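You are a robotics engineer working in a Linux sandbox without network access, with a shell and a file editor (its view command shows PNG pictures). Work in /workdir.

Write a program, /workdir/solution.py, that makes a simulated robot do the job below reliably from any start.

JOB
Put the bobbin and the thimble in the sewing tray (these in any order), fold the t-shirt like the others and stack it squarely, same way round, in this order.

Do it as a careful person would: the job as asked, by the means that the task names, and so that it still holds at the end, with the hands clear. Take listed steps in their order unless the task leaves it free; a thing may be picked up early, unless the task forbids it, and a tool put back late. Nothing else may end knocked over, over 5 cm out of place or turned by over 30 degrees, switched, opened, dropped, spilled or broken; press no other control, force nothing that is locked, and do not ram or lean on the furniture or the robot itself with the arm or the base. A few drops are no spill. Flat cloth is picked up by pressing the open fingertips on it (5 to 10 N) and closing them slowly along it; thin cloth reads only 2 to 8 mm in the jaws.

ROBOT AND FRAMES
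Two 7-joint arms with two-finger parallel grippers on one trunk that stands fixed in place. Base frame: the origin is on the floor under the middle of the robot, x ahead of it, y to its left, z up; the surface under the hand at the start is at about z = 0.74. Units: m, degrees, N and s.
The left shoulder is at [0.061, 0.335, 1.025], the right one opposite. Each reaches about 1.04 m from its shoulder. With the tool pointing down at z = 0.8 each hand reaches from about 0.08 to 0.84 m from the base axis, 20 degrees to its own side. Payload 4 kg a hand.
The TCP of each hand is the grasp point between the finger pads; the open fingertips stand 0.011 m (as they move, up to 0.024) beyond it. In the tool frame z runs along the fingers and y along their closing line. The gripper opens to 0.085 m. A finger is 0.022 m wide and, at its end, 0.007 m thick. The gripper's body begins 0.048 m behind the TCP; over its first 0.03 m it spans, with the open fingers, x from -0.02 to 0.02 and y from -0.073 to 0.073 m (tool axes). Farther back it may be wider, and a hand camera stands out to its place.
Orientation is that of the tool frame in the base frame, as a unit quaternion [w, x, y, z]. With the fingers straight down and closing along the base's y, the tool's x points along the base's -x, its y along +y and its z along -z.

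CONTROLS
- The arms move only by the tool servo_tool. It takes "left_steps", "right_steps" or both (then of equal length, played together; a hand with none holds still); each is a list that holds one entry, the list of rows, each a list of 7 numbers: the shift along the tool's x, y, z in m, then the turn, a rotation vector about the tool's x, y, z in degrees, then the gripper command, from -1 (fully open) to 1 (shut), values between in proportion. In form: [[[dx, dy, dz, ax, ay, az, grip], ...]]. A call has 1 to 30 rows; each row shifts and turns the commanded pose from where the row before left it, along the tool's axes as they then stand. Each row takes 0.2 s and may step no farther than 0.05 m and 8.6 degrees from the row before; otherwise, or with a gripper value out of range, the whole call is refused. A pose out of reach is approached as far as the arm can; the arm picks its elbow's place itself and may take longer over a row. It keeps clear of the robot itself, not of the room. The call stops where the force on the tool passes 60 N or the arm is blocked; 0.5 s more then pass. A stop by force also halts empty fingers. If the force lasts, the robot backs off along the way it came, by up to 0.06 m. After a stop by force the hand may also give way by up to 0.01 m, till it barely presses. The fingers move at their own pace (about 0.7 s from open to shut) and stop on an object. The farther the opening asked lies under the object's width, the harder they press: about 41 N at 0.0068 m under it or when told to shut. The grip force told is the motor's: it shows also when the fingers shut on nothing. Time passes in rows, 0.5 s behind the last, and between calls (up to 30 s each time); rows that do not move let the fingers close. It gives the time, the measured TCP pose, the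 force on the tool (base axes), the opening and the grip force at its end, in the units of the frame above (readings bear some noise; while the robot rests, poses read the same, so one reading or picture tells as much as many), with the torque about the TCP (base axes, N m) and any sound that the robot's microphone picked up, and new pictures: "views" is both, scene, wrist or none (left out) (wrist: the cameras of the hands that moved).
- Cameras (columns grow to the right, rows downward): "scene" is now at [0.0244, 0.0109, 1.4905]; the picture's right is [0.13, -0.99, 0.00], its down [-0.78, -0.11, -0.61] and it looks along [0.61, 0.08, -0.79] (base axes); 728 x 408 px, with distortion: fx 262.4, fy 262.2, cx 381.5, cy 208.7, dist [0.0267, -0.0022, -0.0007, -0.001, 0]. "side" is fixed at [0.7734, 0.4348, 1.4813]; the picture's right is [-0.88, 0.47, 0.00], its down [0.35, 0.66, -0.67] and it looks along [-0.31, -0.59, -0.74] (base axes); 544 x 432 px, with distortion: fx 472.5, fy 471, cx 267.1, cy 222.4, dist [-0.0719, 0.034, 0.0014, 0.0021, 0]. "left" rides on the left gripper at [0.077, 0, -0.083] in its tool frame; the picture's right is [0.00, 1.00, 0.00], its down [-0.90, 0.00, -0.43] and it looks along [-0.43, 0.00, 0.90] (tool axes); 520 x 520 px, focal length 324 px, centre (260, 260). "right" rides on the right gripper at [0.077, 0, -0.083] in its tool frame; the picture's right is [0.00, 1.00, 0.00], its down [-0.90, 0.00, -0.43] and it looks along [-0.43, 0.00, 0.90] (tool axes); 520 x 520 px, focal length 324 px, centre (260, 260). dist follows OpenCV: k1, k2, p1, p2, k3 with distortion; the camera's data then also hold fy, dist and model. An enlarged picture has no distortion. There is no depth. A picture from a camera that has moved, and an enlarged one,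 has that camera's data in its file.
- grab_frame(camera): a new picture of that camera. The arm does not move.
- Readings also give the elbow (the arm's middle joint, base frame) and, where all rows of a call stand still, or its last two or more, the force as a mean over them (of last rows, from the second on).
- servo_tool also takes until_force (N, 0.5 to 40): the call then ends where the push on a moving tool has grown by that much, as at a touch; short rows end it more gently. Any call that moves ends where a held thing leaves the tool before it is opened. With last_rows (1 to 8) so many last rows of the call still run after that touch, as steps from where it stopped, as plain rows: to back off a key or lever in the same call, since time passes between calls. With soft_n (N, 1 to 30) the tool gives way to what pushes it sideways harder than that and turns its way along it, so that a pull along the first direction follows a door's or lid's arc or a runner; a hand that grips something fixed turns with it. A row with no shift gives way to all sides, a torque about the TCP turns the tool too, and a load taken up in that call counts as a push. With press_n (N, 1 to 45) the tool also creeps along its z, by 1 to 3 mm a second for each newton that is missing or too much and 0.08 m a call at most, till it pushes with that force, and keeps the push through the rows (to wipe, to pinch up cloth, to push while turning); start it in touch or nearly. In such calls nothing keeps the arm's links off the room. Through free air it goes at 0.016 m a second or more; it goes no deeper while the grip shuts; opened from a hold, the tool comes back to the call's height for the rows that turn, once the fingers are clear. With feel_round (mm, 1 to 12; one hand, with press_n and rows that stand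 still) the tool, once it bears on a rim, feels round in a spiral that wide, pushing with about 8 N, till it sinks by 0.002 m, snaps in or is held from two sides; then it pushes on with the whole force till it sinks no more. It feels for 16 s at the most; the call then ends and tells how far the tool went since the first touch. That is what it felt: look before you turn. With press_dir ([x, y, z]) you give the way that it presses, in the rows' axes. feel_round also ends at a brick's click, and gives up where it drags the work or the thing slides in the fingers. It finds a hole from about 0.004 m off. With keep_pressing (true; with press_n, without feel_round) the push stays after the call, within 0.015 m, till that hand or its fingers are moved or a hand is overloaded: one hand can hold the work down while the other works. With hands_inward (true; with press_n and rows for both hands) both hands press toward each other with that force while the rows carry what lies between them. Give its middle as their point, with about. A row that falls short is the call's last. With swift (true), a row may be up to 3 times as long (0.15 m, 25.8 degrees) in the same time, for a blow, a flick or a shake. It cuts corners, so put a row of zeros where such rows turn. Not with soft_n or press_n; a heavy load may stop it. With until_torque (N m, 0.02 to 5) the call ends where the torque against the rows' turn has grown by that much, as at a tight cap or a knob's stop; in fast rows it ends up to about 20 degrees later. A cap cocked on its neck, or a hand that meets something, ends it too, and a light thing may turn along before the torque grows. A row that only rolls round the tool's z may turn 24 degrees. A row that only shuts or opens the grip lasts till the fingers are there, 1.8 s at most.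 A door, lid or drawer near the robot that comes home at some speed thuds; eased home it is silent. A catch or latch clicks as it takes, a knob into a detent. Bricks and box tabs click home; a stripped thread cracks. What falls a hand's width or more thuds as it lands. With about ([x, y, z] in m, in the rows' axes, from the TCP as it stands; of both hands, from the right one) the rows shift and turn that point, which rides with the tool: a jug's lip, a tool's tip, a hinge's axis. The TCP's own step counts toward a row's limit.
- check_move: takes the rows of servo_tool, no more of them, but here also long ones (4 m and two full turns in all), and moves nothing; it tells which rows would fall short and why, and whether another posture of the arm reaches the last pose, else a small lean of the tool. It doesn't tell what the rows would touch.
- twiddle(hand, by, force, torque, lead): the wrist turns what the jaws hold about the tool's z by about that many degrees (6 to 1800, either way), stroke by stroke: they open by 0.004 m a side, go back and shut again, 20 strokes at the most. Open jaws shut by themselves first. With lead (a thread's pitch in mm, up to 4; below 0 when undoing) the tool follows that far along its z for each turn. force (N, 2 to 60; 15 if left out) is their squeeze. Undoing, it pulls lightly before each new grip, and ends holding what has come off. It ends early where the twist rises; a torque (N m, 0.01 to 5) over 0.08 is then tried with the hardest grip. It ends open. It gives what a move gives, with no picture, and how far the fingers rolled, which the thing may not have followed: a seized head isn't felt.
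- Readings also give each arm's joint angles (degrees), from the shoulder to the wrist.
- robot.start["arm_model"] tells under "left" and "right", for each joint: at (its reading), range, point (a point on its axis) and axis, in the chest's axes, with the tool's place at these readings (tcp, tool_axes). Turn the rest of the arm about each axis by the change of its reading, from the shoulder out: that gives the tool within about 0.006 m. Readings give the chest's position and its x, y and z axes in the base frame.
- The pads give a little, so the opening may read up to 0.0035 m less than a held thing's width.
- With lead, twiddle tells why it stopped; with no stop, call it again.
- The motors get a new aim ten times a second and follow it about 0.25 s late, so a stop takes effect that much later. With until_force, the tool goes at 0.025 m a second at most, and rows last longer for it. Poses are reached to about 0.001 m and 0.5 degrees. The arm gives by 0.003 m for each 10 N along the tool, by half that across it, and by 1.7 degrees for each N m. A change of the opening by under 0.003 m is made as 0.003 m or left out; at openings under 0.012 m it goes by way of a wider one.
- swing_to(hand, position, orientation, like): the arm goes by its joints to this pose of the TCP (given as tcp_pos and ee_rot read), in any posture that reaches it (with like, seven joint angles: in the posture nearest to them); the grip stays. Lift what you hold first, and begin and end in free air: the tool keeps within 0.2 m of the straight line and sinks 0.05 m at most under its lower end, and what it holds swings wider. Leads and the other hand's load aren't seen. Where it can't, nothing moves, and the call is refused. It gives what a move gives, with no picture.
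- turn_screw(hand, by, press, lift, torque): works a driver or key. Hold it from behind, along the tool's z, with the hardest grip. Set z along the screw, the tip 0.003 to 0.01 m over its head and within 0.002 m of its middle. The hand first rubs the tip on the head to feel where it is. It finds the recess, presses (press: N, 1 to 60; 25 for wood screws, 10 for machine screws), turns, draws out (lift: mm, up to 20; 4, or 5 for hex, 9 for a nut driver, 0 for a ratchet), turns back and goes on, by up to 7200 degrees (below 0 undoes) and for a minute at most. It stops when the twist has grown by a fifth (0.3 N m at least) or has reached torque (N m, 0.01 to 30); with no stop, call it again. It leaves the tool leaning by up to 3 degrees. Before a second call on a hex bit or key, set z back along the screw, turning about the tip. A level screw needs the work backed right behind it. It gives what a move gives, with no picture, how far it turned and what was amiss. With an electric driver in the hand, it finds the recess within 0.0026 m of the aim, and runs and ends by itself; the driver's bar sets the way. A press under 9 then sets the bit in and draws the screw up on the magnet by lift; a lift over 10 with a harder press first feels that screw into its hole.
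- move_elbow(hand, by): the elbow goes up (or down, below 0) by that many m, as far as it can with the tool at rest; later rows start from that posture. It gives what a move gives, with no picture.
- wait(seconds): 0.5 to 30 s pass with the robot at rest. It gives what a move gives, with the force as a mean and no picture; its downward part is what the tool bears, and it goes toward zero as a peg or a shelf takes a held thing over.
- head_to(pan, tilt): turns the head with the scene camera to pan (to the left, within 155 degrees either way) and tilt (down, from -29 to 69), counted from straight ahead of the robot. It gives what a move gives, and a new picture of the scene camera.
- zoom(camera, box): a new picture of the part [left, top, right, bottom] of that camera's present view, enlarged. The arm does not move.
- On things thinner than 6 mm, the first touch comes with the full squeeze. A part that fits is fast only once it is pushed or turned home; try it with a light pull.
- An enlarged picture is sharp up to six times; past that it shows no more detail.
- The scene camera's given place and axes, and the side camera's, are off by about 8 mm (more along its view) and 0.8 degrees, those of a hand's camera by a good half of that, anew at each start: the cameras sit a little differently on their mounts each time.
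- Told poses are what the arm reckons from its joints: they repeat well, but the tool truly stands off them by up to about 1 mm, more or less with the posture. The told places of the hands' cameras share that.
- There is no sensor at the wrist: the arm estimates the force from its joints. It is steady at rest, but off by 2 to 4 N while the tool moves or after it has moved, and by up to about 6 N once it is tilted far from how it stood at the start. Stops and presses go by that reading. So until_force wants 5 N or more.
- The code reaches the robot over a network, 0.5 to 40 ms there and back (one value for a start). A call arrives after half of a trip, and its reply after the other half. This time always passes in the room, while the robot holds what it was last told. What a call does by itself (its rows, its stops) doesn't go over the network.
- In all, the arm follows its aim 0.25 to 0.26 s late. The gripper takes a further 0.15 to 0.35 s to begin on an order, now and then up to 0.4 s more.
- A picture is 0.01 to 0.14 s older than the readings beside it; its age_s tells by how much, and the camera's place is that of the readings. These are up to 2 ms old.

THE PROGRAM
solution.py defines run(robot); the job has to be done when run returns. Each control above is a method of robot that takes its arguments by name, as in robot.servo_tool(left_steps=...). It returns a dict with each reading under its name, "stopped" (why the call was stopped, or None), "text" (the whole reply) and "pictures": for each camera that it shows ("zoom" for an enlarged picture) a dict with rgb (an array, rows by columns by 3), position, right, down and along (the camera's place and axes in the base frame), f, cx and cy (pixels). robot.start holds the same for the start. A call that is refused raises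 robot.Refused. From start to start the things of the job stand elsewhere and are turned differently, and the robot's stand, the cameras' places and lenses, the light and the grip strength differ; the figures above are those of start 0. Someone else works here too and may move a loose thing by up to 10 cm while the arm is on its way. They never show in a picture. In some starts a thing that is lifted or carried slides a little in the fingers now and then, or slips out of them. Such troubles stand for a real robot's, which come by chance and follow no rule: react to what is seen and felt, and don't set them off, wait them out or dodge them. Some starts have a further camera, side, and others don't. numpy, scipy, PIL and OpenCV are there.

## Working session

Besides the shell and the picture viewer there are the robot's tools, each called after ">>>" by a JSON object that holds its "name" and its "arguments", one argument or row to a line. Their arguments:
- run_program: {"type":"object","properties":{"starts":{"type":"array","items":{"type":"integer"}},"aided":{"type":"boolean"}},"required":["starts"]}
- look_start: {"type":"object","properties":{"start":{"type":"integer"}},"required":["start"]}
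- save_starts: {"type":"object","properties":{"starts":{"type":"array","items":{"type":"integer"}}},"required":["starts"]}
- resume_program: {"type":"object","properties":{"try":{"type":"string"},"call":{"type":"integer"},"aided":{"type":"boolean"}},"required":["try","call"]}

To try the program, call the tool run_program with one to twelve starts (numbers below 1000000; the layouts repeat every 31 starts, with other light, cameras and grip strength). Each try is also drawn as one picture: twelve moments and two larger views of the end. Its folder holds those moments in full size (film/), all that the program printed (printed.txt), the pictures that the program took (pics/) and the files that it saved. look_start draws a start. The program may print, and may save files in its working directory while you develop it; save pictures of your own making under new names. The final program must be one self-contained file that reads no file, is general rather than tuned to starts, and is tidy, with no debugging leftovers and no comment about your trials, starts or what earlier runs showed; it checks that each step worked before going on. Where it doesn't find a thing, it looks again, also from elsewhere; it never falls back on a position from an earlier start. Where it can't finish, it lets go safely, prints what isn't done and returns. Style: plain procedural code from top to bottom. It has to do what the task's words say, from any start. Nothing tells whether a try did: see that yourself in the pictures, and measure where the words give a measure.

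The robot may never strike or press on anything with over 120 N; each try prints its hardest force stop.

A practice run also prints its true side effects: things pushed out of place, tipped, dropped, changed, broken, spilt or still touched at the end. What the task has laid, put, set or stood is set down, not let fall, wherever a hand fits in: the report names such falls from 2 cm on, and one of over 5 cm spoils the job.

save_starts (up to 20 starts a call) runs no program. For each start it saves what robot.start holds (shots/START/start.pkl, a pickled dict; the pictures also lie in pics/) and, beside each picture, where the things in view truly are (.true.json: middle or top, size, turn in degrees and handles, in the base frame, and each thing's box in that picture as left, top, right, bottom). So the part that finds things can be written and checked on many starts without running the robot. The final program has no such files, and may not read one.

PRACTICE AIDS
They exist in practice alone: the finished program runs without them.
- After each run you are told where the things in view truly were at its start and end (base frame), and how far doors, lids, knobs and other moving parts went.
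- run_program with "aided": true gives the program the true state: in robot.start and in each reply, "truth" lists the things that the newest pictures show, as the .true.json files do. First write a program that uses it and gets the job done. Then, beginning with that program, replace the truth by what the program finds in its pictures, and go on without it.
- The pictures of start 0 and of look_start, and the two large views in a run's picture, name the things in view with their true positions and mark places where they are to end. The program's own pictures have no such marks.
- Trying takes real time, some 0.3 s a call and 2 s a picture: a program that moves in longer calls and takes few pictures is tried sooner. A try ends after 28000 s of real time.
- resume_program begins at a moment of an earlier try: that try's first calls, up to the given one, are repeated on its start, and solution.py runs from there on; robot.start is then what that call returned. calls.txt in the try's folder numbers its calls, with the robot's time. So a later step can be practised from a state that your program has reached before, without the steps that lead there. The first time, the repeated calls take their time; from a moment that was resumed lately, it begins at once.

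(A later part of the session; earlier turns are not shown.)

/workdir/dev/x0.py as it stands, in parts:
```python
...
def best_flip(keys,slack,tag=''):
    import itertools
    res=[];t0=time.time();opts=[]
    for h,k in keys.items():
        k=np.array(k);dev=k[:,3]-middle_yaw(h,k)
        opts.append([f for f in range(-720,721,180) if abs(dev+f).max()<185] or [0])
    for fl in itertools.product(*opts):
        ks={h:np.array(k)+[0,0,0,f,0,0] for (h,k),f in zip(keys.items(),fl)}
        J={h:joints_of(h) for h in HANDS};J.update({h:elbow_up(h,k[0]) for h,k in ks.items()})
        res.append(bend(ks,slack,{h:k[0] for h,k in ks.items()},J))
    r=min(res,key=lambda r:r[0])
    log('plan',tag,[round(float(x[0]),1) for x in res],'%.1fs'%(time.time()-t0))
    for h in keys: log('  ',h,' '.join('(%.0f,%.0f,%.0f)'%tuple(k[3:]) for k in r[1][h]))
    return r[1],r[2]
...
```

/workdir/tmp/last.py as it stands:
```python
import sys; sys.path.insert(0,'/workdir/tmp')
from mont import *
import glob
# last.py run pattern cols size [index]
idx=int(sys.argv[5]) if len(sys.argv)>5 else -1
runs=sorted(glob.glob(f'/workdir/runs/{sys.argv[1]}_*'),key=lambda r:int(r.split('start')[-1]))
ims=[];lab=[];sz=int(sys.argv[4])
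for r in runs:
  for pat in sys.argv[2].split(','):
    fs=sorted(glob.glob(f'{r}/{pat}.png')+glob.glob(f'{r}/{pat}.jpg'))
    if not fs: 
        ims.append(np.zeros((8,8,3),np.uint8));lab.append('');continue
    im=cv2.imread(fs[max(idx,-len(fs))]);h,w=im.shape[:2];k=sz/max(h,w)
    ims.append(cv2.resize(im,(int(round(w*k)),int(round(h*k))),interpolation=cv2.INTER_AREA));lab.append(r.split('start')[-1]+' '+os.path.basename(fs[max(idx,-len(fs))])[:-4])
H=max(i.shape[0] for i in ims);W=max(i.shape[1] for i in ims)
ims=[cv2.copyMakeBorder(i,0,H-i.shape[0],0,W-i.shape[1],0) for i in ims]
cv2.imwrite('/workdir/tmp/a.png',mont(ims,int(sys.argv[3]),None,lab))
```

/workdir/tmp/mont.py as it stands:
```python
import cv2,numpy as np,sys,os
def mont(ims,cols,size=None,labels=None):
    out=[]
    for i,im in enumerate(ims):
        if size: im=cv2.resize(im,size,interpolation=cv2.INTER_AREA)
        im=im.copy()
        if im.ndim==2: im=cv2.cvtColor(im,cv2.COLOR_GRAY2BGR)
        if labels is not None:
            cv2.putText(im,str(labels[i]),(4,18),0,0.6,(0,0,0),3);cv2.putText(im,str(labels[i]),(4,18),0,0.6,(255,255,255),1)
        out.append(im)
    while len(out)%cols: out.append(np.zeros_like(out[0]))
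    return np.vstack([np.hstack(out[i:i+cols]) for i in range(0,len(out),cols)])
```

```bash
cd /workdir; sed -i 's/abs(dev+f).max()<185/abs(dev+f).max()<172/' dev/x0.py; cat src/a_base.py dev/x0.py dev/e3a.py dev/e4.py > solution.py; (python3 tmp/dry.py 210 > tmp/d1.txt 2>&1 & python3 tmp/dry.py 86 148 > tmp/d2.txt 2>&1; wait); cat tmp/d1.txt tmp/d2.txt | grep  'variant\|UNSAFE\|plan c\|Error\|differ'
```

```text
variant 6
plan cross [1535.1, 42.0] 3.8s
plan carry [49.0, 49.0] 6.4s
variant 2
plan cross [11.3, 17.0] 4.5s
plan carry [42.6] 3.0s
variant 4
plan carry [1121.5, 49.3] 5.5s
UNSAFE line do_two  ['left', 'right'] [(35, -0.1), (52, -0.1)]
```

>>> {"name": "run_program", "arguments": {
  "starts": [24,55,86,117,148,179,210,241],
  "aided": true
}}

```text
start 24: the program ran to its end; ended at 252 s after 85 calls; force stops 0; side effects: none; picture: runs/017_start24/film.png
truly, at the start (base frame, m): bobbin middle [0.526, -0.02, 0.759], turned 74.0 degrees; tee tray top [0.482, 0.09, 0.744], turned 0.0 degrees; thimble middle [0.277, -0.133, 0.751], turned -174.0 degrees; baby t-shirt middle [0.555, -0.17, 0.763], its own corners (two of the hem, then the upper outer ends) [[0.618, -0.208, 0.775], [0.469, -0.236, 0.742], [0.524, -0.078, 0.741], [0.634, -0.188, 0.767]], the middle of its top edge [0.628, -0.203, 0.742], 25% lying open; sewing tray middle [0.482, 0.09, 0.754], turned 0.0 degrees; reel divider middle [0.443, 0.24, 0.771], turned 0.0 degrees; end cheek middle [0.405, 0.225, 0.771], turned 0.0 degrees; reel divider middle [0.481, 0.24, 0.771], turned 0.0 degrees; end cheek middle [0.519, 0.225, 0.771], turned 0.0 degrees; reel divider middle [0.367, 0.24, 0.771], turned 0.0 degrees; reel divider middle [0.557, 0.24, 0.771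], turned 0.0 degrees; upright holder middle [0.462, 0.24, 0.747], turned 0.0 degrees; folded baby t-shirt middle [0.621, -0.421, 0.77], turned -85.0 degrees; folded baby t-shirt middle [0.631, -0.414, 0.75], turned -88.0 degrees
truly, at the end (base frame, m): bobbin middle [0.509, 0.091, 0.763], turned 71.0 degrees; tee tray top [0.482, 0.093, 0.744], turned -1.0 degrees; thimble middle [0.334, -0.193, 0.751], turned 178.0 degrees; baby t-shirt middle [0.605, -0.448, 0.788], its own corners (two of the hem, then the upper outer ends) [[0.695, -0.342, 0.787], [0.715, -0.477, 0.809], [0.619, -0.417, 0.804], [0.45, -0.421, 0.742]], the middle of its top edge [0.614, -0.529, 0.793], 42% lying open; folded baby t-shirt middle [0.621, -0.421, 0.77], turned -85.0 degrees; folded baby t-shirt middle [0.631, -0.414, 0.75], turned -88.0 degrees; sewing tray middle [0.482, 0.093, 0.754], turned -1.0 degrees; reel divider middle [0.443, 0.24, 0.771], turned 0.0 degrees; end cheek middle [0.405, 0.225, 0.771], turned 0.0 degrees; reel divider middle [0.481, 0.24, 0.771], turned 0.0 degrees; end cheek middle [0.519, 0.225, 0.771], turned 0.0 degrees; reel divider middle [0.367, 0.24, 0.771], turned 0.0 degrees; reel divider middle [0.557, 0.24, 0.771], turned 0.0 degrees; upright holder middle [0.462, 0.24, 0.747], turned 0.0 degrees

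start 55: the program ran to its end; ended at 238 s after 87 calls; force stops 1, the hardest at 70 N; side effects: none; picture: runs/017_start55/film.png
truly, at the start (base frame, m): bobbin middle [0.526, -0.02, 0.759], turned 74.0 degrees; tee tray top [0.482, 0.09, 0.744], turned 0.0 degrees; thimble middle [0.277, -0.133, 0.751], turned -174.0 degrees; baby t-shirt middle [0.555, -0.17, 0.763], its own corners (two of the hem, then the upper outer ends) [[0.618, -0.208, 0.775], [0.469, -0.237, 0.742], [0.524, -0.078, 0.741], [0.634, -0.188, 0.767]], the middle of its top edge [0.628, -0.203, 0.742], 25% lying open; sewing tray middle [0.482, 0.09, 0.754], turned 0.0 degrees; folded baby t-shirt middle [0.621, -0.421, 0.77], turned -85.0 degrees; reel divider middle [0.443, 0.24, 0.771], turned 0.0 degrees; end cheek middle [0.405, 0.225, 0.771], turned 0.0 degrees; reel divider middle [0.481, 0.24, 0.771], turned 0.0 degrees; end cheek middle [0.519, 0.225, 0.771], turned 0.0 degrees; folded baby t-shirt middle [0.631, -0.414, 0.75], turned -88.0 degrees; reel divider middle [0.367, 0.24, 0.771], turned 0.0 degrees; reel divider middle [0.557, 0.24, 0.771], turned 0.0 degrees; upright holder middle [0.462, 0.24, 0.747], turned 0.0 degrees
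truly, at the end (base frame, m): bobbin middle [0.513, 0.095, 0.763], turned 69.0 degrees; tee tray top [0.484, 0.097, 0.744], turned -3.0 degrees; thimble middle [0.455, 0.099, 0.755], turned -178.0 degrees; baby t-shirt middle [0.557, -0.336, 0.768], its own corners (two of the hem, then the upper outer ends) [[0.692, -0.329, 0.782], [0.574, -0.29, 0.763], [0.553, -0.292, 0.753], [0.624, -0.325, 0.741]], the middle of its top edge [0.494, -0.236, 0.742], 39% lying open; folded baby t-shirt middle [0.621, -0.421, 0.77], turned -85.0 degrees; folded baby t-shirt middle [0.631, -0.414, 0.75], turned -88.0 degrees; sewing tray middle [0.484, 0.097, 0.754], turned -3.0 degrees; reel divider middle [0.443, 0.24, 0.771], turned 0.0 degrees; end cheek middle [0.405, 0.225, 0.771], turned 0.0 degrees; reel divider middle [0.481, 0.24, 0.771], turned 0.0 degrees; end cheek middle [0.519, 0.225, 0.771], turned 0.0 degrees; reel divider middle [0.367, 0.24, 0.771], turned 0.0 degrees; reel divider middle [0.557, 0.24, 0.771], turned 0.0 degrees; upright holder middle [0.462, 0.24, 0.747], turned 0.0 degrees

start 86: the program ran to its end; ended at 236 s after 84 calls; force stops 0; side effects: none; picture: runs/017_start86/film.png
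truly, at the start (base frame, m): bobbin middle [0.526, -0.02, 0.759], turned 74.0 degrees; tee tray top [0.482, 0.09, 0.744], turned 0.0 degrees; thimble middle [0.277, -0.133, 0.751], turned -174.0 degrees; baby t-shirt middle [0.555, -0.17, 0.763], its own corners (two of the hem, then the upper outer ends) [[0.618, -0.208, 0.775], [0.469, -0.237, 0.742], [0.524, -0.078, 0.741], [0.634, -0.188, 0.767]], the middle of its top edge [0.628, -0.203, 0.742], 25% lying open; sewing tray middle [0.482, 0.09, 0.754], turned 0.0 degrees; end cheek middle [0.519, 0.225, 0.771], turned 0.0 degrees; reel divider middle [0.557, 0.24, 0.771], turned 0.0 degrees; reel divider middle [0.481, 0.24, 0.771], turned 0.0 degrees; reel divider middle [0.443, 0.24, 0.771], turned 0.0 degrees; end cheek middle [0.405, 0.225, 0.771], turned 0.0 degrees; upright holder middle [0.462, 0.24, 0.747], turned 0.0 degrees; reel divider middle [0.367, 0.24, 0.771], turned 0.0 degrees; folded baby t-shirt middle [0.621, -0.421, 0.77], turned -85.0 degrees; folded baby t-shirt middle [0.631, -0.414, 0.75], turned -88.0 degrees; dispenser board middle [0.531, 0.425, 0.75], turned -90.0 degrees; dispenser leaflet middle [0.761, 0.425, 0.873], turned -90.0 degrees
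truly, at the end (base frame, m): bobbin middle [0.468, -0.012, 0.759], turned 51.0 degrees; tee tray top [0.483, 0.093, 0.744], turned -2.0 degrees; thimble middle [0.453, 0.095, 0.755], turned 180.0 degrees; baby t-shirt middle [0.666, -0.42, 0.792], its own corners (two of the hem, then the upper outer ends) [[0.742, -0.349, 0.75], [0.732, -0.5, 0.742], [0.7, -0.413, 0.801], [0.671, -0.436, 0.789]], the middle of its top edge [0.662, -0.422, 0.829], 29% lying open; folded baby t-shirt middle [0.621, -0.421, 0.77], turned -85.0 degrees; folded baby t-shirt middle [0.631, -0.414, 0.75], turned -88.0 degrees; sewing tray middle [0.483, 0.093, 0.754], turned -2.0 degrees; reel divider middle [0.443, 0.24, 0.771], turned 0.0 degrees; end cheek middle [0.405, 0.225, 0.771], turned 0.0 degrees; reel divider middle [0.481, 0.24, 0.771], turned 0.0 degrees; end cheek middle [0.519, 0.225, 0.771], turned 0.0 degrees; reel divider middle [0.367, 0.24, 0.771], turned 0.0 degrees; reel divider middle [0.557, 0.24, 0.771], turned 0.0 degrees; upright holder middle [0.462, 0.24, 0.747], turned 0.0 degrees

start 117: the program ran to its end; ended at 243 s after 86 calls; force stops 0; side effects: none; picture: runs/017_start117/film.png
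truly, at the start (base frame, m): bobbin middle [0.526, -0.02, 0.759], turned 74.0 degrees; tee tray top [0.482, 0.09, 0.744], turned 0.0 degrees; thimble middle [0.277, -0.133, 0.751], turned -174.0 degrees; baby t-shirt middle [0.555, -0.17, 0.763], its own corners (two of the hem, then the upper outer ends) [[0.618, -0.208, 0.775], [0.469, -0.237, 0.742], [0.524, -0.078, 0.741], [0.634, -0.188, 0.767]], the middle of its top edge [0.628, -0.203, 0.742], 25% lying open; folded baby t-shirt middle [0.621, -0.421, 0.77], turned -85.0 degrees; folded baby t-shirt middle [0.631, -0.414, 0.75], turned -88.0 degrees; sewing tray middle [0.482, 0.09, 0.754], turned 0.0 degrees; reel divider middle [0.443, 0.24, 0.771], turned 0.0 degrees; end cheek middle [0.405, 0.225, 0.771], turned 0.0 degrees; reel divider middle [0.481, 0.24, 0.771], turned 0.0 degrees; end cheek middle [0.519, 0.225, 0.771], turned 0.0 degrees; reel divider middle [0.367, 0.24, 0.771], turned 0.0 degrees; reel divider middle [0.557, 0.24, 0.771], turned 0.0 degrees; upright holder middle [0.462, 0.24, 0.747], turned 0.0 degrees
truly, at the end (base frame, m): bobbin middle [0.51, 0.094, 0.763], turned 70.0 degrees; tee tray top [0.484, 0.096, 0.744], turned -2.0 degrees; thimble middle [0.456, 0.097, 0.755], turned -179.0 degrees; baby t-shirt middle [0.619, -0.411, 0.789], its own corners (two of the hem, then the upper outer ends) [[0.674, -0.326, 0.808], [0.722, -0.477, 0.746], [0.473, -0.504, 0.743], [0.662, -0.433, 0.801]], the middle of its top edge [0.576, -0.341, 0.778], 43% lying open; folded baby t-shirt middle [0.621, -0.421, 0.77], turned -85.0 degrees; folded baby t-shirt middle [0.631, -0.414, 0.75], turned -88.0 degrees; sewing tray middle [0.484, 0.096, 0.754], turned -2.0 degrees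; reel divider middle [0.443, 0.24, 0.771], turned 0.0 degrees; end cheek middle [0.405, 0.225, 0.771], turned 0.0 degrees; reel divider middle [0.481, 0.24, 0.771], turned 0.0 degrees; end cheek middle [0.519, 0.225, 0.771], turned 0.0 degrees; reel divider middle [0.367, 0.24, 0.771], turned 0.0 degrees; reel divider middle [0.557, 0.24, 0.771], turned 0.0 degrees; upright holder middle [0.462, 0.24, 0.747], turned 0.0 degrees

start 148: the program ran to its end; ended at 208 s after 69 calls; force stops 0; side effects: none; picture: runs/017_start148/film.png
truly, at the start (base frame, m): bobbin middle [0.526, -0.02, 0.759], turned 74.0 degrees; tee tray top [0.482, 0.09, 0.744], turned 0.0 degrees; thimble middle [0.277, -0.133, 0.751], turned -174.0 degrees; baby t-shirt middle [0.555, -0.17, 0.763], its own corners (two of the hem, then the upper outer ends) [[0.618, -0.208, 0.775], [0.469, -0.236, 0.742], [0.524, -0.078, 0.741], [0.634, -0.188, 0.767]], the middle of its top edge [0.628, -0.203, 0.742], 25% lying open; folded baby t-shirt middle [0.621, -0.421, 0.77], turned -85.0 degrees; sewing tray middle [0.482, 0.09, 0.754], turned 0.0 degrees; folded baby t-shirt middle [0.631, -0.414, 0.75], turned -88.0 degrees; reel divider middle [0.443, 0.24, 0.771], turned 0.0 degrees; end cheek middle [0.405, 0.225, 0.771], turned 0.0 degrees; reel divider middle [0.481, 0.24, 0.771], turned 0.0 degrees; end cheek middle [0.519, 0.225, 0.771], turned 0.0 degrees; reel divider middle [0.367, 0.24, 0.771], turned 0.0 degrees; reel divider middle [0.557, 0.24, 0.771], turned 0.0 degrees; upright holder middle [0.462, 0.24, 0.747], turned 0.0 degrees
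truly, at the end (base frame, m): bobbin middle [0.599, -0.029, 0.759], turned 77.0 degrees; tee tray top [0.482, 0.09, 0.744], turned 0.0 degrees; thimble middle [0.454, 0.09, 0.755], turned -174.0 degrees; baby t-shirt middle [0.478, -0.148, 0.747], its own corners (two of the hem, then the upper outer ends) [[0.54, -0.319, 0.744], [0.39, -0.298, 0.765], [0.518, -0.074, 0.752], [0.537, -0.066, 0.762]], the middle of its top edge [0.494, -0.001, 0.742], 62% lying open; folded baby t-shirt middle [0.621, -0.421, 0.77], turned -85.0 degrees; folded baby t-shirt middle [0.631, -0.414, 0.75], turned -88.0 degrees; sewing tray middle [0.482, 0.09, 0.754], turned 0.0 degrees; reel divider middle [0.443, 0.24, 0.771], turned 0.0 degrees; end cheek middle [0.405, 0.225, 0.771], turned 0.0 degrees; reel divider middle [0.481, 0.24, 0.771], turned 0.0 degrees; end cheek middle [0.519, 0.225, 0.771], turned 0.0 degrees; reel divider middle [0.367, 0.24, 0.771], turned 0.0 degrees; reel divider middle [0.557, 0.24, 0.771], turned 0.0 degrees; upright holder middle [0.462, 0.24, 0.747], turned 0.0 degrees

start 179: the program ran to its end; ended at 199 s after 71 calls; force stops 0; side effects: none; picture: runs/017_start179/film.png
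truly, at the start (base frame, m): bobbin middle [0.526, -0.02, 0.759], turned 74.0 degrees; tee tray top [0.482, 0.09, 0.744], turned 0.0 degrees; thimble middle [0.277, -0.133, 0.751], turned -174.0 degrees; baby t-shirt middle [0.555, -0.17, 0.763], its own corners (two of the hem, then the upper outer ends) [[0.618, -0.208, 0.775], [0.469, -0.237, 0.742], [0.524, -0.078, 0.741], [0.634, -0.188, 0.767]], the middle of its top edge [0.628, -0.203, 0.742], 25% lying open; sewing tray middle [0.482, 0.09, 0.754], turned 0.0 degrees; reel divider middle [0.443, 0.24, 0.771], turned 0.0 degrees; end cheek middle [0.405, 0.225, 0.771], turned 0.0 degrees; reel divider middle [0.481, 0.24, 0.771], turned 0.0 degrees; end cheek middle [0.519, 0.225, 0.771], turned 0.0 degrees; reel divider middle [0.367, 0.24, 0.771], turned 0.0 degrees; reel divider middle [0.557, 0.24, 0.771], turned 0.0 degrees; upright holder middle [0.462, 0.24, 0.747], turned 0.0 degrees; folded baby t-shirt middle [0.621, -0.421, 0.77], turned -85.0 degrees; folded baby t-shirt middle [0.631, -0.414, 0.75], turned -88.0 degrees
truly, at the end (base frame, m): bobbin middle [0.511, 0.089, 0.763], turned 72.0 degrees; tee tray top [0.482, 0.09, 0.744], turned 0.0 degrees; thimble middle [0.454, 0.088, 0.755], turned -179.0 degrees; baby t-shirt middle [0.669, -0.422, 0.791], its own corners (two of the hem, then the upper outer ends) [[0.739, -0.377, 0.747], [0.736, -0.494, 0.75], [0.685, -0.411, 0.788], [0.706, -0.402, 0.788]], the middle of its top edge [0.65, -0.407, 0.802], 25% lying open; folded baby t-shirt middle [0.621, -0.421, 0.77], turned -85.0 degrees; folded baby t-shirt middle [0.631, -0.414, 0.75], turned -88.0 degrees; sewing tray middle [0.482, 0.09, 0.754], turned 0.0 degrees; reel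 divider middle [0.443, 0.24, 0.771], turned 0.0 degrees; end cheek middle [0.405, 0.225, 0.771], turned 0.0 degrees; reel divider middle [0.481, 0.24, 0.771], turned 0.0 degrees; end cheek middle [0.519, 0.225, 0.771], turned 0.0 degrees; reel divider middle [0.367, 0.24, 0.771], turned 0.0 degrees; reel divider middle [0.557, 0.24, 0.771], turned 0.0 degrees; upright holder middle [0.462, 0.24, 0.747], turned 0.0 degrees

start 210: the program ran to its end; ended at 247 s after 85 calls; force stops 0; side effects: none; picture: runs/017_start210/film.png
truly, at the start (base frame, m): bobbin middle [0.526, -0.02, 0.759], turned 74.0 degrees; tee tray top [0.482, 0.09, 0.744], turned 0.0 degrees; thimble middle [0.277, -0.133, 0.751], turned -174.0 degrees; baby t-shirt middle [0.555, -0.17, 0.763], its own corners (two of the hem, then the upper outer ends) [[0.618, -0.208, 0.775], [0.469, -0.236, 0.742], [0.524, -0.078, 0.741], [0.634, -0.188, 0.767]], the middle of its top edge [0.628, -0.203, 0.742], 25% lying open; sewing tray middle [0.482, 0.09, 0.754], turned 0.0 degrees; end cheek middle [0.519, 0.225, 0.771], turned 0.0 degrees; reel divider middle [0.557, 0.24, 0.771], turned 0.0 degrees; reel divider middle [0.481, 0.24, 0.771], turned 0.0 degrees; reel divider middle [0.443, 0.24, 0.771], turned 0.0 degrees; end cheek middle [0.405, 0.225, 0.771], turned 0.0 degrees; upright holder middle [0.462, 0.24, 0.747], turned 0.0 degrees; folded baby t-shirt middle [0.621, -0.421, 0.77], turned -85.0 degrees; folded baby t-shirt middle [0.631, -0.414, 0.75], turned -88.0 degrees; reel divider middle [0.367, 0.24, 0.771], turned 0.0 degrees; dispenser board middle [0.531, 0.425, 0.75], turned -90.0 degrees; dispenser leaflet middle [0.761, 0.425, 0.873],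 turned -90.0 degrees
truly, at the end (base frame, m): bobbin middle [0.51, 0.09, 0.763], turned 73.0 degrees; tee tray top [0.482, 0.09, 0.744], turned 0.0 degrees; thimble middle [0.285, -0.135, 0.751], turned -173.0 degrees; baby t-shirt middle [0.634, -0.423, 0.796], its own corners (two of the hem, then the upper outer ends) [[0.683, -0.364, 0.782], [0.701, -0.479, 0.788], [0.646, -0.426, 0.799], [0.614, -0.408, 0.791]], the middle of its top edge [0.7, -0.386, 0.784], 29% lying open; folded baby t-shirt middle [0.621, -0.421, 0.77], turned -85.0 degrees; folded baby t-shirt middle [0.631, -0.414, 0.75], turned -88.0 degrees; sewing tray middle [0.482, 0.09, 0.754], turned 0.0 degrees; reel divider middle [0.443, 0.24, 0.771], turned 0.0 degrees; end cheek middle [0.405, 0.225, 0.771], turned 0.0 degrees; reel divider middle [0.481, 0.24, 0.771], turned 0.0 degrees; end cheek middle [0.519, 0.225, 0.771], turned 0.0 degrees; reel divider middle [0.367, 0.24, 0.771], turned 0.0 degrees; reel divider middle [0.557, 0.24, 0.771], turned 0.0 degrees; upright holder middle [0.462, 0.24, 0.747], turned 0.0 degrees

start 241: the program ran to its end; ended at 248 s after 86 calls; force stops 0; side effects: none; picture: runs/017_start241/film.png
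truly, at the start (base frame, m): bobbin middle [0.526, -0.02, 0.759], turned 74.0 degrees; tee tray top [0.482, 0.09, 0.744], turned 0.0 degrees; thimble middle [0.277, -0.133, 0.751], turned -174.0 degrees; baby t-shirt middle [0.555, -0.17, 0.763], its own corners (two of the hem, then the upper outer ends) [[0.618, -0.208, 0.775], [0.469, -0.236, 0.742], [0.524, -0.078, 0.741], [0.634, -0.188, 0.767]], the middle of its top edge [0.628, -0.203, 0.742], 25% lying open; folded baby t-shirt middle [0.621, -0.421, 0.77], turned -85.0 degrees; folded baby t-shirt middle [0.631, -0.414, 0.75], turned -88.0 degrees; sewing tray middle [0.482, 0.09, 0.754], turned 0.0 degrees; reel divider middle [0.443, 0.24, 0.771], turned 0.0 degrees; end cheek middle [0.405, 0.225, 0.771], turned 0.0 degrees; reel divider middle [0.481, 0.24, 0.771], turned 0.0 degrees; end cheek middle [0.519, 0.225, 0.771], turned 0.0 degrees; reel divider middle [0.367, 0.24, 0.771], turned 0.0 degrees; reel divider middle [0.557, 0.24, 0.771], turned 0.0 degrees; upright holder middle [0.462, 0.24, 0.747], turned 0.0 degrees
truly, at the end (base frame, m): bobbin middle [0.513, 0.089, 0.763], turned 71.0 degrees; tee tray top [0.482, 0.09, 0.744], turned 0.0 degrees; thimble middle [0.455, 0.091, 0.755], turned -175.0 degrees; baby t-shirt middle [0.616, -0.449, 0.781], its own corners (two of the hem, then the upper outer ends) [[0.663, -0.319, 0.782], [0.748, -0.491, 0.757], [0.631, -0.445, 0.798], [0.468, -0.382, 0.741]], the middle of its top edge [0.598, -0.53, 0.777], 45% lying open; folded baby t-shirt middle [0.626, -0.42, 0.77], turned -86.0 degrees; folded baby t-shirt middle [0.632, -0.414, 0.75], turned -88.0 degrees; sewing tray middle [0.482, 0.09, 0.754], turned 0.0 degrees; reel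 divider middle [0.443, 0.24, 0.771], turned 0.0 degrees; end cheek middle [0.405, 0.225, 0.771], turned 0.0 degrees; reel divider middle [0.481, 0.24, 0.771], turned 0.0 degrees; end cheek middle [0.519, 0.225, 0.771], turned 0.0 degrees; reel divider middle [0.367, 0.24, 0.771], turned 0.0 degrees; reel divider middle [0.557, 0.24, 0.771], turned 0.0 degrees; upright holder middle [0.462, 0.24, 0.747], turned 0.0 degrees
```

```bash
cd /workdir; for s in 24 55 86 117 148 179 210 241; do echo == $s; grep -v '^   \|home\|^plan\|^fit\|^ \[\|^closed [lr]' runs/017_start$s/log.txt | grep -v '^s[03] \|^end t' | cut -c1-230 | sed 's/np.float64//g'; done; python3 tmp/last.py 017 's2,s3,h4_side,h5_side,s4_side' 5 300
```

```text
== 24
variant 0
closed [('left', 0.0031, 8.1, (0.743)), ('right', 0.0025, 39.9, (0.742))]
closed [('left', 0.0017, 1.6, (0.7428)), ('right', 0.0028, 10.9, (0.7421))]
JOINTS differ left [ 95.4  59.6  43.9 113.9 -55.9  -5.6  76.9] [ 99.  62.  50. 114.   9.  -3.  10.]
JOINTS differ left [  16.2   81.8 -105.2   83.6  -89.7 -106.6  175.8] [ 75.  50.  56.  78. -41.  74.  79.]
s2 t=141 own [[0.513, -0.325, 0.756], [0.391, -0.3, 0.758], [0.49, -0.086, 0.754], [0.664, -0.125, 0.742]] neck [0.492, -0.004, 0.742] top 0.769 open 0.69
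corners [[0.373, -0.313, 0.742], [0.544, -0.321, 0.742], [0.664, -0.125, 0.742], [0.417, 0.007, 0.752]]
closed [('left', 0.0045, 11.2, (0.7452))]
closed [('right', 0.002, 40.0, (0.7451))]
closed [('left', 0.0025, 40.3, (0.7477))]
UNSAFE line do_two move(robot,**part(K,2,4));grab(robot,['right'],w,f ['left', 'right'] [(28, -0.9), (35, -0.5), (46, -0.9), (52, -0.5)]
closed [('right', 0.0059, 22.9, (0.7477))]
held [0.002, 0.0048]
end 251.7 real 666.4372618198395
== 55
variant 1
closed [('left', 0.0019, 26.2, (0.7423)), ('right', 0.0028, 6.9, (0.7428))]
closed [('left', 0.0, 21.6, (0.7429)), ('right', 0.0019, 3.3, (0.744))]
JOINTS differ left [ 95.   57.3  40.1 116.  -65.2  -9.5  86.8] [101.  62.  50. 117.   9.  -4.  10.]
JOINTS differ left [  16.9   83.6 -109.5   84.6  -89.5 -110.3  175.5] [ 80.  51.  65.  81. -47.  76.  84.]
s2 t=148 own [[0.514, -0.328, 0.742], [0.368, -0.307, 0.763], [0.502, -0.094, 0.76], [0.649, -0.12, 0.746]] neck [0.496, -0.01, 0.742] top 0.772 open 0.69
corners [[0.356, -0.305, 0.762], [0.508, -0.335, 0.742], [0.656, -0.126, 0.742], [0.425, 0.004, 0.755]]
closed [('left', 0.0053, 15.9, (0.7447))]
closed [('right', 0.0065, 3.4, (0.7444))]
JOINTS differ right [-21.1  27.1 -44.9 132.7 -45.3  12.  -10.9] [-11.  23. -31. 133. -61.  19.   4.]
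closed [('left', 0.0031, 25.5, (0.745))]
UNSAFE line do_two move(robot,**part(K,2,4));grab(robot,['right'],w,f ['left', 'right'] [(27, -3.4), (29, -2.1), (46, -3.4)]
STOP stopped in row 14 (right hand): the force on the tool passed its limit at 70 N (the readings are from after the stop) (hand on the other arm); the commanded pose is now the measured one
JOINTS differ left [ 24.4  77.9 -33.4  27.5  17.9  93.6 150.1] [ 24.  81. -14.  21.  -9. 100. 159.]
closed [('right', 0.0, 21.5, (0.7912))]
UNSAFE line carry move(robot,step=0.03,**part(K,4,6));side(robot,'h4 ['left', 'right'] [(27, -3.5), (46, -3.5)]
held [0.0028, 0.0]
end 238.2 real 596.6027011871338
== 86
variant 2
closed [('left', 0.0027, 4.4, (0.7416)), ('right', 0.0015, 32.9, (0.7424))]
closed [('left', 0.0035, 3.9, (0.7423)), ('right', 0.0032, 32.8, (0.7429))]
JOINTS differ left [ 94.2  56.   37.2 118.8 -55.7 -13.6  78.3] [102.  61.  51. 119.   6.  -6.  13.]
JOINTS differ left [ 94.5  56.   37.4 118.8 -55.9 -13.6  78.5] [ 79.  48.  60.  84. -43.  73.  83.]
JOINTS differ right [  29.6   34.1   20.4  137.6  -10.5  -12.8 -102.2] [ 15.  25.  16. 106.  -9.  50. -93.]
s2 t=137 own [[0.506, -0.314, 0.76], [0.344, -0.284, 0.755], [0.461, -0.052, 0.758], [0.423, -0.079, 0.769]] neck [0.465, -0.026, 0.784] top 0.784 open 0.5
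corners [[0.332, -0.286, 0.762], [0.525, -0.305, 0.759], [0.536, -0.037, 0.762], [0.388, 0.0, 0.753]]
closed [('left', 0.0047, 4.8, (0.7427))]
closed [('right', 0.0025, 32.8, (0.7436))]
closed [('left', 0.0067, 11.2, (0.7454))]
closed [('right', 0.0067, 10.9, (0.7463))]
JOINTS differ right [-32.6  32.1 -30.9  80.7  23.8  72.7 140. ] [-14.  28.   0.  82.   7.  69. 154.]
held [0.0047, 0.0045]
end 236.0 real 689.1978662014008
== 117
variant 3
closed [('left', 0.0012, 6.4, (0.7422)), ('right', 0.002, 35.7, (0.7426))]
STOP stopped in row 5 (left hand): the held thing left the tool; the commanded pose is now the measured one
JOINTS differ left [49.4 42.3 -2.4 95.  -2.  46.2 47.8] [ 34.  78.  -6.  25.  -9. 101.  61.]
JOINTS differ right [   6.5   31.4    0.9  129.9   -3.    22.3 -100.4] [  2.  43.  -1. 106.  -4.  51. -97.]
closed [('left', 0.0016, 35.6, (0.7433)), ('right', 0.0027, 35.9, (0.7429))]
s2 t=137 own [[0.502, -0.328, 0.744], [0.331, -0.309, 0.742], [0.276, -0.05, 0.75], [0.461, -0.082, 0.756]] neck [0.483, -0.006, 0.742] top 0.773 open 0.75
corners [[0.321, -0.307, 0.742], [0.534, -0.316, 0.742], [0.565, -0.033, 0.745], [0.289, -0.034, 0.747]]
closed [('left', 0.0048, 4.4, (0.7429))]
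closed [('right', 0.0032, 4.3, (0.7443))]
UNSAFE line cross move(robot,step=0.025,**part(K,4,8));side(robot,'h ['left', 'right'] [(28, -0.0), (47, -0.0)]
closed [('left', 0.0056, 7.0, (0.7456))]
closed [('right', 0.0044, 36.1, (0.746))]
UNSAFE line carry move(robot,step=0.03,**part(K,6,9));side(robot,'h5 ['left', 'right'] [(27, -1.0), (46, -1.0)]
JOINTS differ right [-11.5  29.9   2.6  79.6   7.4  71.7  54.2] [-2. 30. 18. 80. -0. 71. 61.]
held [0.0044, 0.004]
end 242.8 real 617.3190727233887
== 148
variant 4
closed [('left', 0.0033, 13.2, (0.7425)), ('right', 0.0036, 6.6, (0.7427))]
closed [('left', 0.0017, 1.8, (0.7436)), ('right', 0.0026, 9.7, (0.7441))]
JOINTS differ left [ 92.9  56.1  37.1 117.  -61.7 -12.6  85.1] [101.  62.  51. 117.  11.  -5.   8.]
JOINTS differ left [  16.9   83.8 -109.7   84.8  -89.  -110.7  175.4] [ 79.  51.  64.  81. -46.  76.  84.]
s2 t=144 own [[0.488, -0.334, 0.752], [0.383, -0.302, 0.764], [0.512, -0.088, 0.753], [0.531, -0.086, 0.763]] neck [0.494, -0.012, 0.742] top 0.779 open 0.57
corners [[0.359, -0.305, 0.748], [0.505, -0.328, 0.746], [0.584, -0.058, 0.748], [0.419, 0.003, 0.751]]
closed [('left', 0.0003, 32.1, (0.7435))]
UNSAFE line do_two move(robot,**part(K,2,4));grab(robot,['right'],w,f ['left', 'right'] [(28, -0.1), (46, -0.1)]
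STOP stopped in row 10 (left hand): the held thing left the tool; the commanded pose is now the measured one
JOINTS differ left [ 34.7  57.7   3.9  65.2 -13.8  59.  -49. ] [ 30.  78.   1.  22. -16.  99. -50.]
JOINTS differ right [ 39.1  38.3  -5.1 102.5  13.2  36.5 -26.5] [ 35.  46.  -3.  94.  -2.  45. -43.]
closed [('right', 0.0, 26.1, (0.7721))]
UNSAFE line carry move(robot,step=0.03,**part(K,4,6));side(robot,'h4 ['left', 'right'] [(28, -2.5), (46, -2.5)]
UNSAFE line carry move(robot,step=0.03,**part(K,6,9));side(robot,'h5 ['left', 'right'] [(25, -0.0), (46, -0.0)]
held [0.0, 0.0]
end 208.1 real 459.09176421165466
== 179
variant 5
closed [('left', 0.0019, 9.7, (0.7422)), ('right', 0.0045, 12.3, (0.7427))]
closed [('left', 0.0016, 4.9, (0.7434)), ('right', 0.0019, 43.4, (0.7432))]
STOP stopped in row 13 (left hand): the held thing left the tool; the commanded pose is now the measured one
JOINTS differ left [ 92.2  55.1  44.4 113.2 -48.9  -1.   76.7] [ 99.  62.  50. 116.  11.  -5.   9.]
JOINTS differ left [  15.9   82.1 -106.2   85.9  -89.1 -107.3  175.4] [ 74.  47.  53.  79. -38.  72.  79.]
s2 t=143 own [[0.505, -0.318, 0.754], [0.397, -0.304, 0.76], [0.482, -0.082, 0.749], [0.521, -0.06, 0.765]] neck [0.492, 0.004, 0.742] top 0.776 open 0.61
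corners [[0.374, -0.306, 0.747], [0.533, -0.326, 0.742], [0.575, -0.017, 0.745], [0.411, 0.006, 0.754]]
closed [('left', 0.0035, 44.2, (0.7445))]
closed [('right', 0.0035, 44.1, (0.7445))]
UNSAFE line carry move(robot,step=0.03,**part(K,6,9));side(robot,'h5 ['left', 'right'] [(25, -1.1), (30, -0.8), (46, -1.1)]
held [0.0032, 0.0032]
end 199.3 real 527.3768525123596
== 210
variant 6
closed [('left', 0.0027, 6.1, (0.742)), ('right', 0.0027, 5.9, (0.7426))]
closed [('left', 0.0016, 20.3, (0.7433)), ('right', 0.004, 20.7, (0.7427))]
s2 t=126 own [[0.503, -0.33, 0.753], [0.377, -0.301, 0.763], [0.487, -0.084, 0.747], [0.455, -0.091, 0.761]] neck [0.489, -0.01, 0.742] top 0.773 open 0.53
corners [[0.364, -0.309, 0.743], [0.519, -0.321, 0.747], [0.534, -0.009, 0.742], [0.403, 0.002, 0.75]]
closed [('left', 0.0027, 3.4, (0.7443))]
closed [('right', 0.0036, 20.6, (0.7466))]
UNSAFE line cross move(robot,step=0.025,**part(K,4,8));side(robot,'h ['left', 'right'] [(18, -2.0)]
JOINTS differ right [-31.2  36.  -28.6 139.   16.5   0.  153. ] [-31.  35. -29. 139.  -2.   1. 171.]
UNSAFE line cross move(robot,step=0.025,**part(K,4,8));side(robot,'h ['left', 'right'] [(20, -0.3)]
closed [('left', 0.0068, 13.4, (0.7453))]
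closed [('right', 0.0076, 19.7, (0.7467))]
held [0.0052, 0.0064]
end 246.5 real 599.7466244697571
== 241
variant 7
closed [('left', 0.0019, 12.0, (0.7421)), ('right', 0.0019, 40.2, (0.7425))]
closed [('left', 0.0003, 0.4, (0.7427)), ('right', 0.0037, 9.5, (0.7433))]
JOINTS differ left [ 96.3  61.3  47.8 113.9 -10.8  -3.7  31.8] [ 97.  62.  50. 114.   9.  -4.  11.]
JOINTS differ left [  14.9   79.8 -101.4   85.6  -90.  -102.8  175.6] [ 55.  41.  18.  76. -13.  65.  60.]
s2 t=143 own [[0.512, -0.324, 0.753], [0.345, -0.307, 0.758], [0.443, -0.086, 0.752], [0.648, -0.136, 0.745]] neck [0.48, -0.012, 0.742] top 0.766 open 0.76
corners [[0.334, -0.305, 0.744], [0.501, -0.338, 0.751], [0.643, -0.128, 0.746], [0.395, 0.002, 0.751]]
closed [('left', 0.0037, 40.5, (0.7438))]
closed [('right', 0.0025, 40.9, (0.7436))]
closed [('left', 0.0031, 40.5, (0.7461))]
UNSAFE line do_two move(robot,**part(K,2,4));grab(robot,['right'],w,f ['left', 'right'] [(28, -0.6), (46, -0.6)]
closed [('right', 0.0056, 26.9, (0.7463))]
JOINTS differ right [-11.9  33.4  -5.3  75.6  18.1  78.2  88.1] [-4. 33.  9. 76. 11. 77. 94.]
held [0.0028, 0.0053]
end 248.3 real 625.0034210681915
```

View /workdir/tmp/a.png

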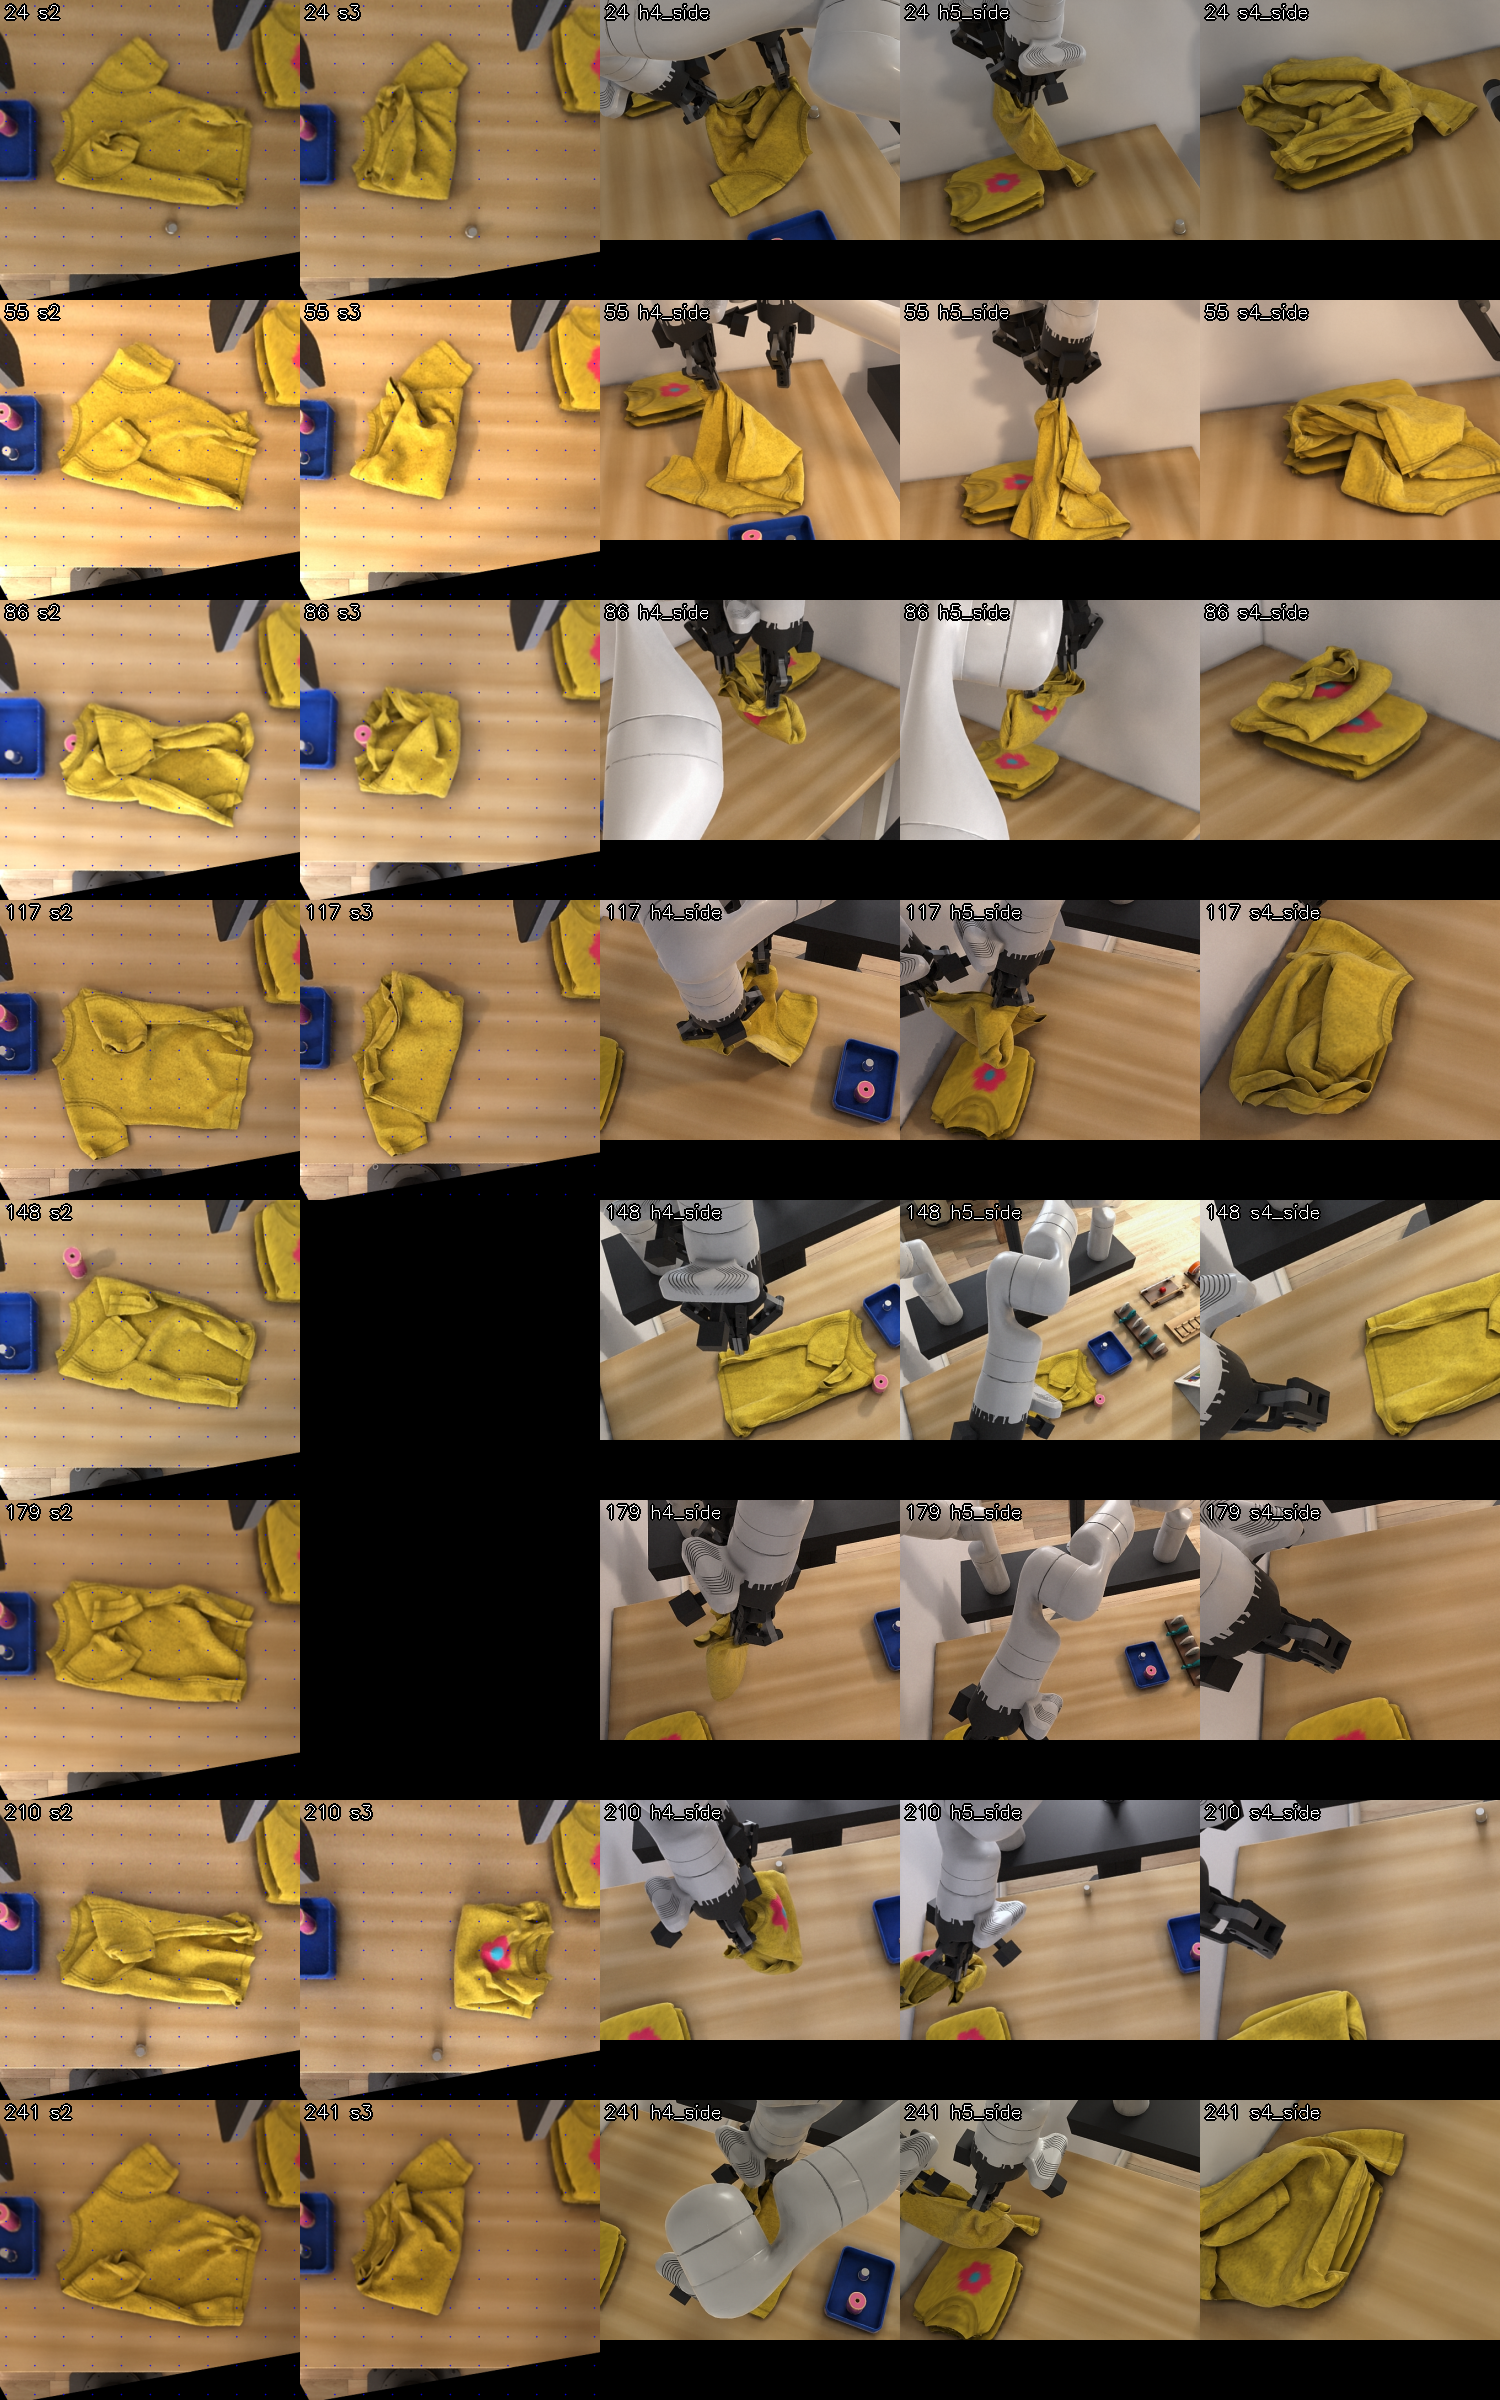

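```bash
cd /workdir; python3 - <<'E'
import cv2,sys
sys.path.insert(0,'tmp')
from mont import mont
fs=['210/s2_side','210/s3_side','210/s3','210/s4','179/s2_side','179/s4','86/s3_side','86/s4','24/s0']
ims=[cv2.resize(cv2.imread('runs/017_start%s.png'%f),(480,480)) for f in fs]
cv2.imwrite('tmp/a.png',mont(ims,3,None,fs))
E
sed -n 1,400p runs/017_start24/log.txt | grep -A2 'plan side'
```

```text
plan side [2.3, 2.3, 2.3, 2.3] 3.3s
   left (84,0,0) (84,0,0) (84,-0,-0) (84,-18,2) (84,-32,4) (84,-34,-7) (85,-32,-10) (85,-0,0)
   right (-276,0,0) (-276,0,0) (-276,0,0) (-276,-13,1) (-276,-25,3) (-276,-31,3) (-276,-31,3) (-276,0,0)
--
plan side [0.5, 0.5, 0.6, 0.6] 1.9s
   left (84,10,-7) (84,-0,-6) (84,-2,2) (84,18,-2) (84,36,-4) (84,45,-5) (84,45,-5) (84,0,0)
   right (-96,-0,0) (-96,0,0) (-96,0,0) (-96,13,-1) (-96,25,-2) (-96,29,-4) (-96,27,-5) (-96,0,0)
```

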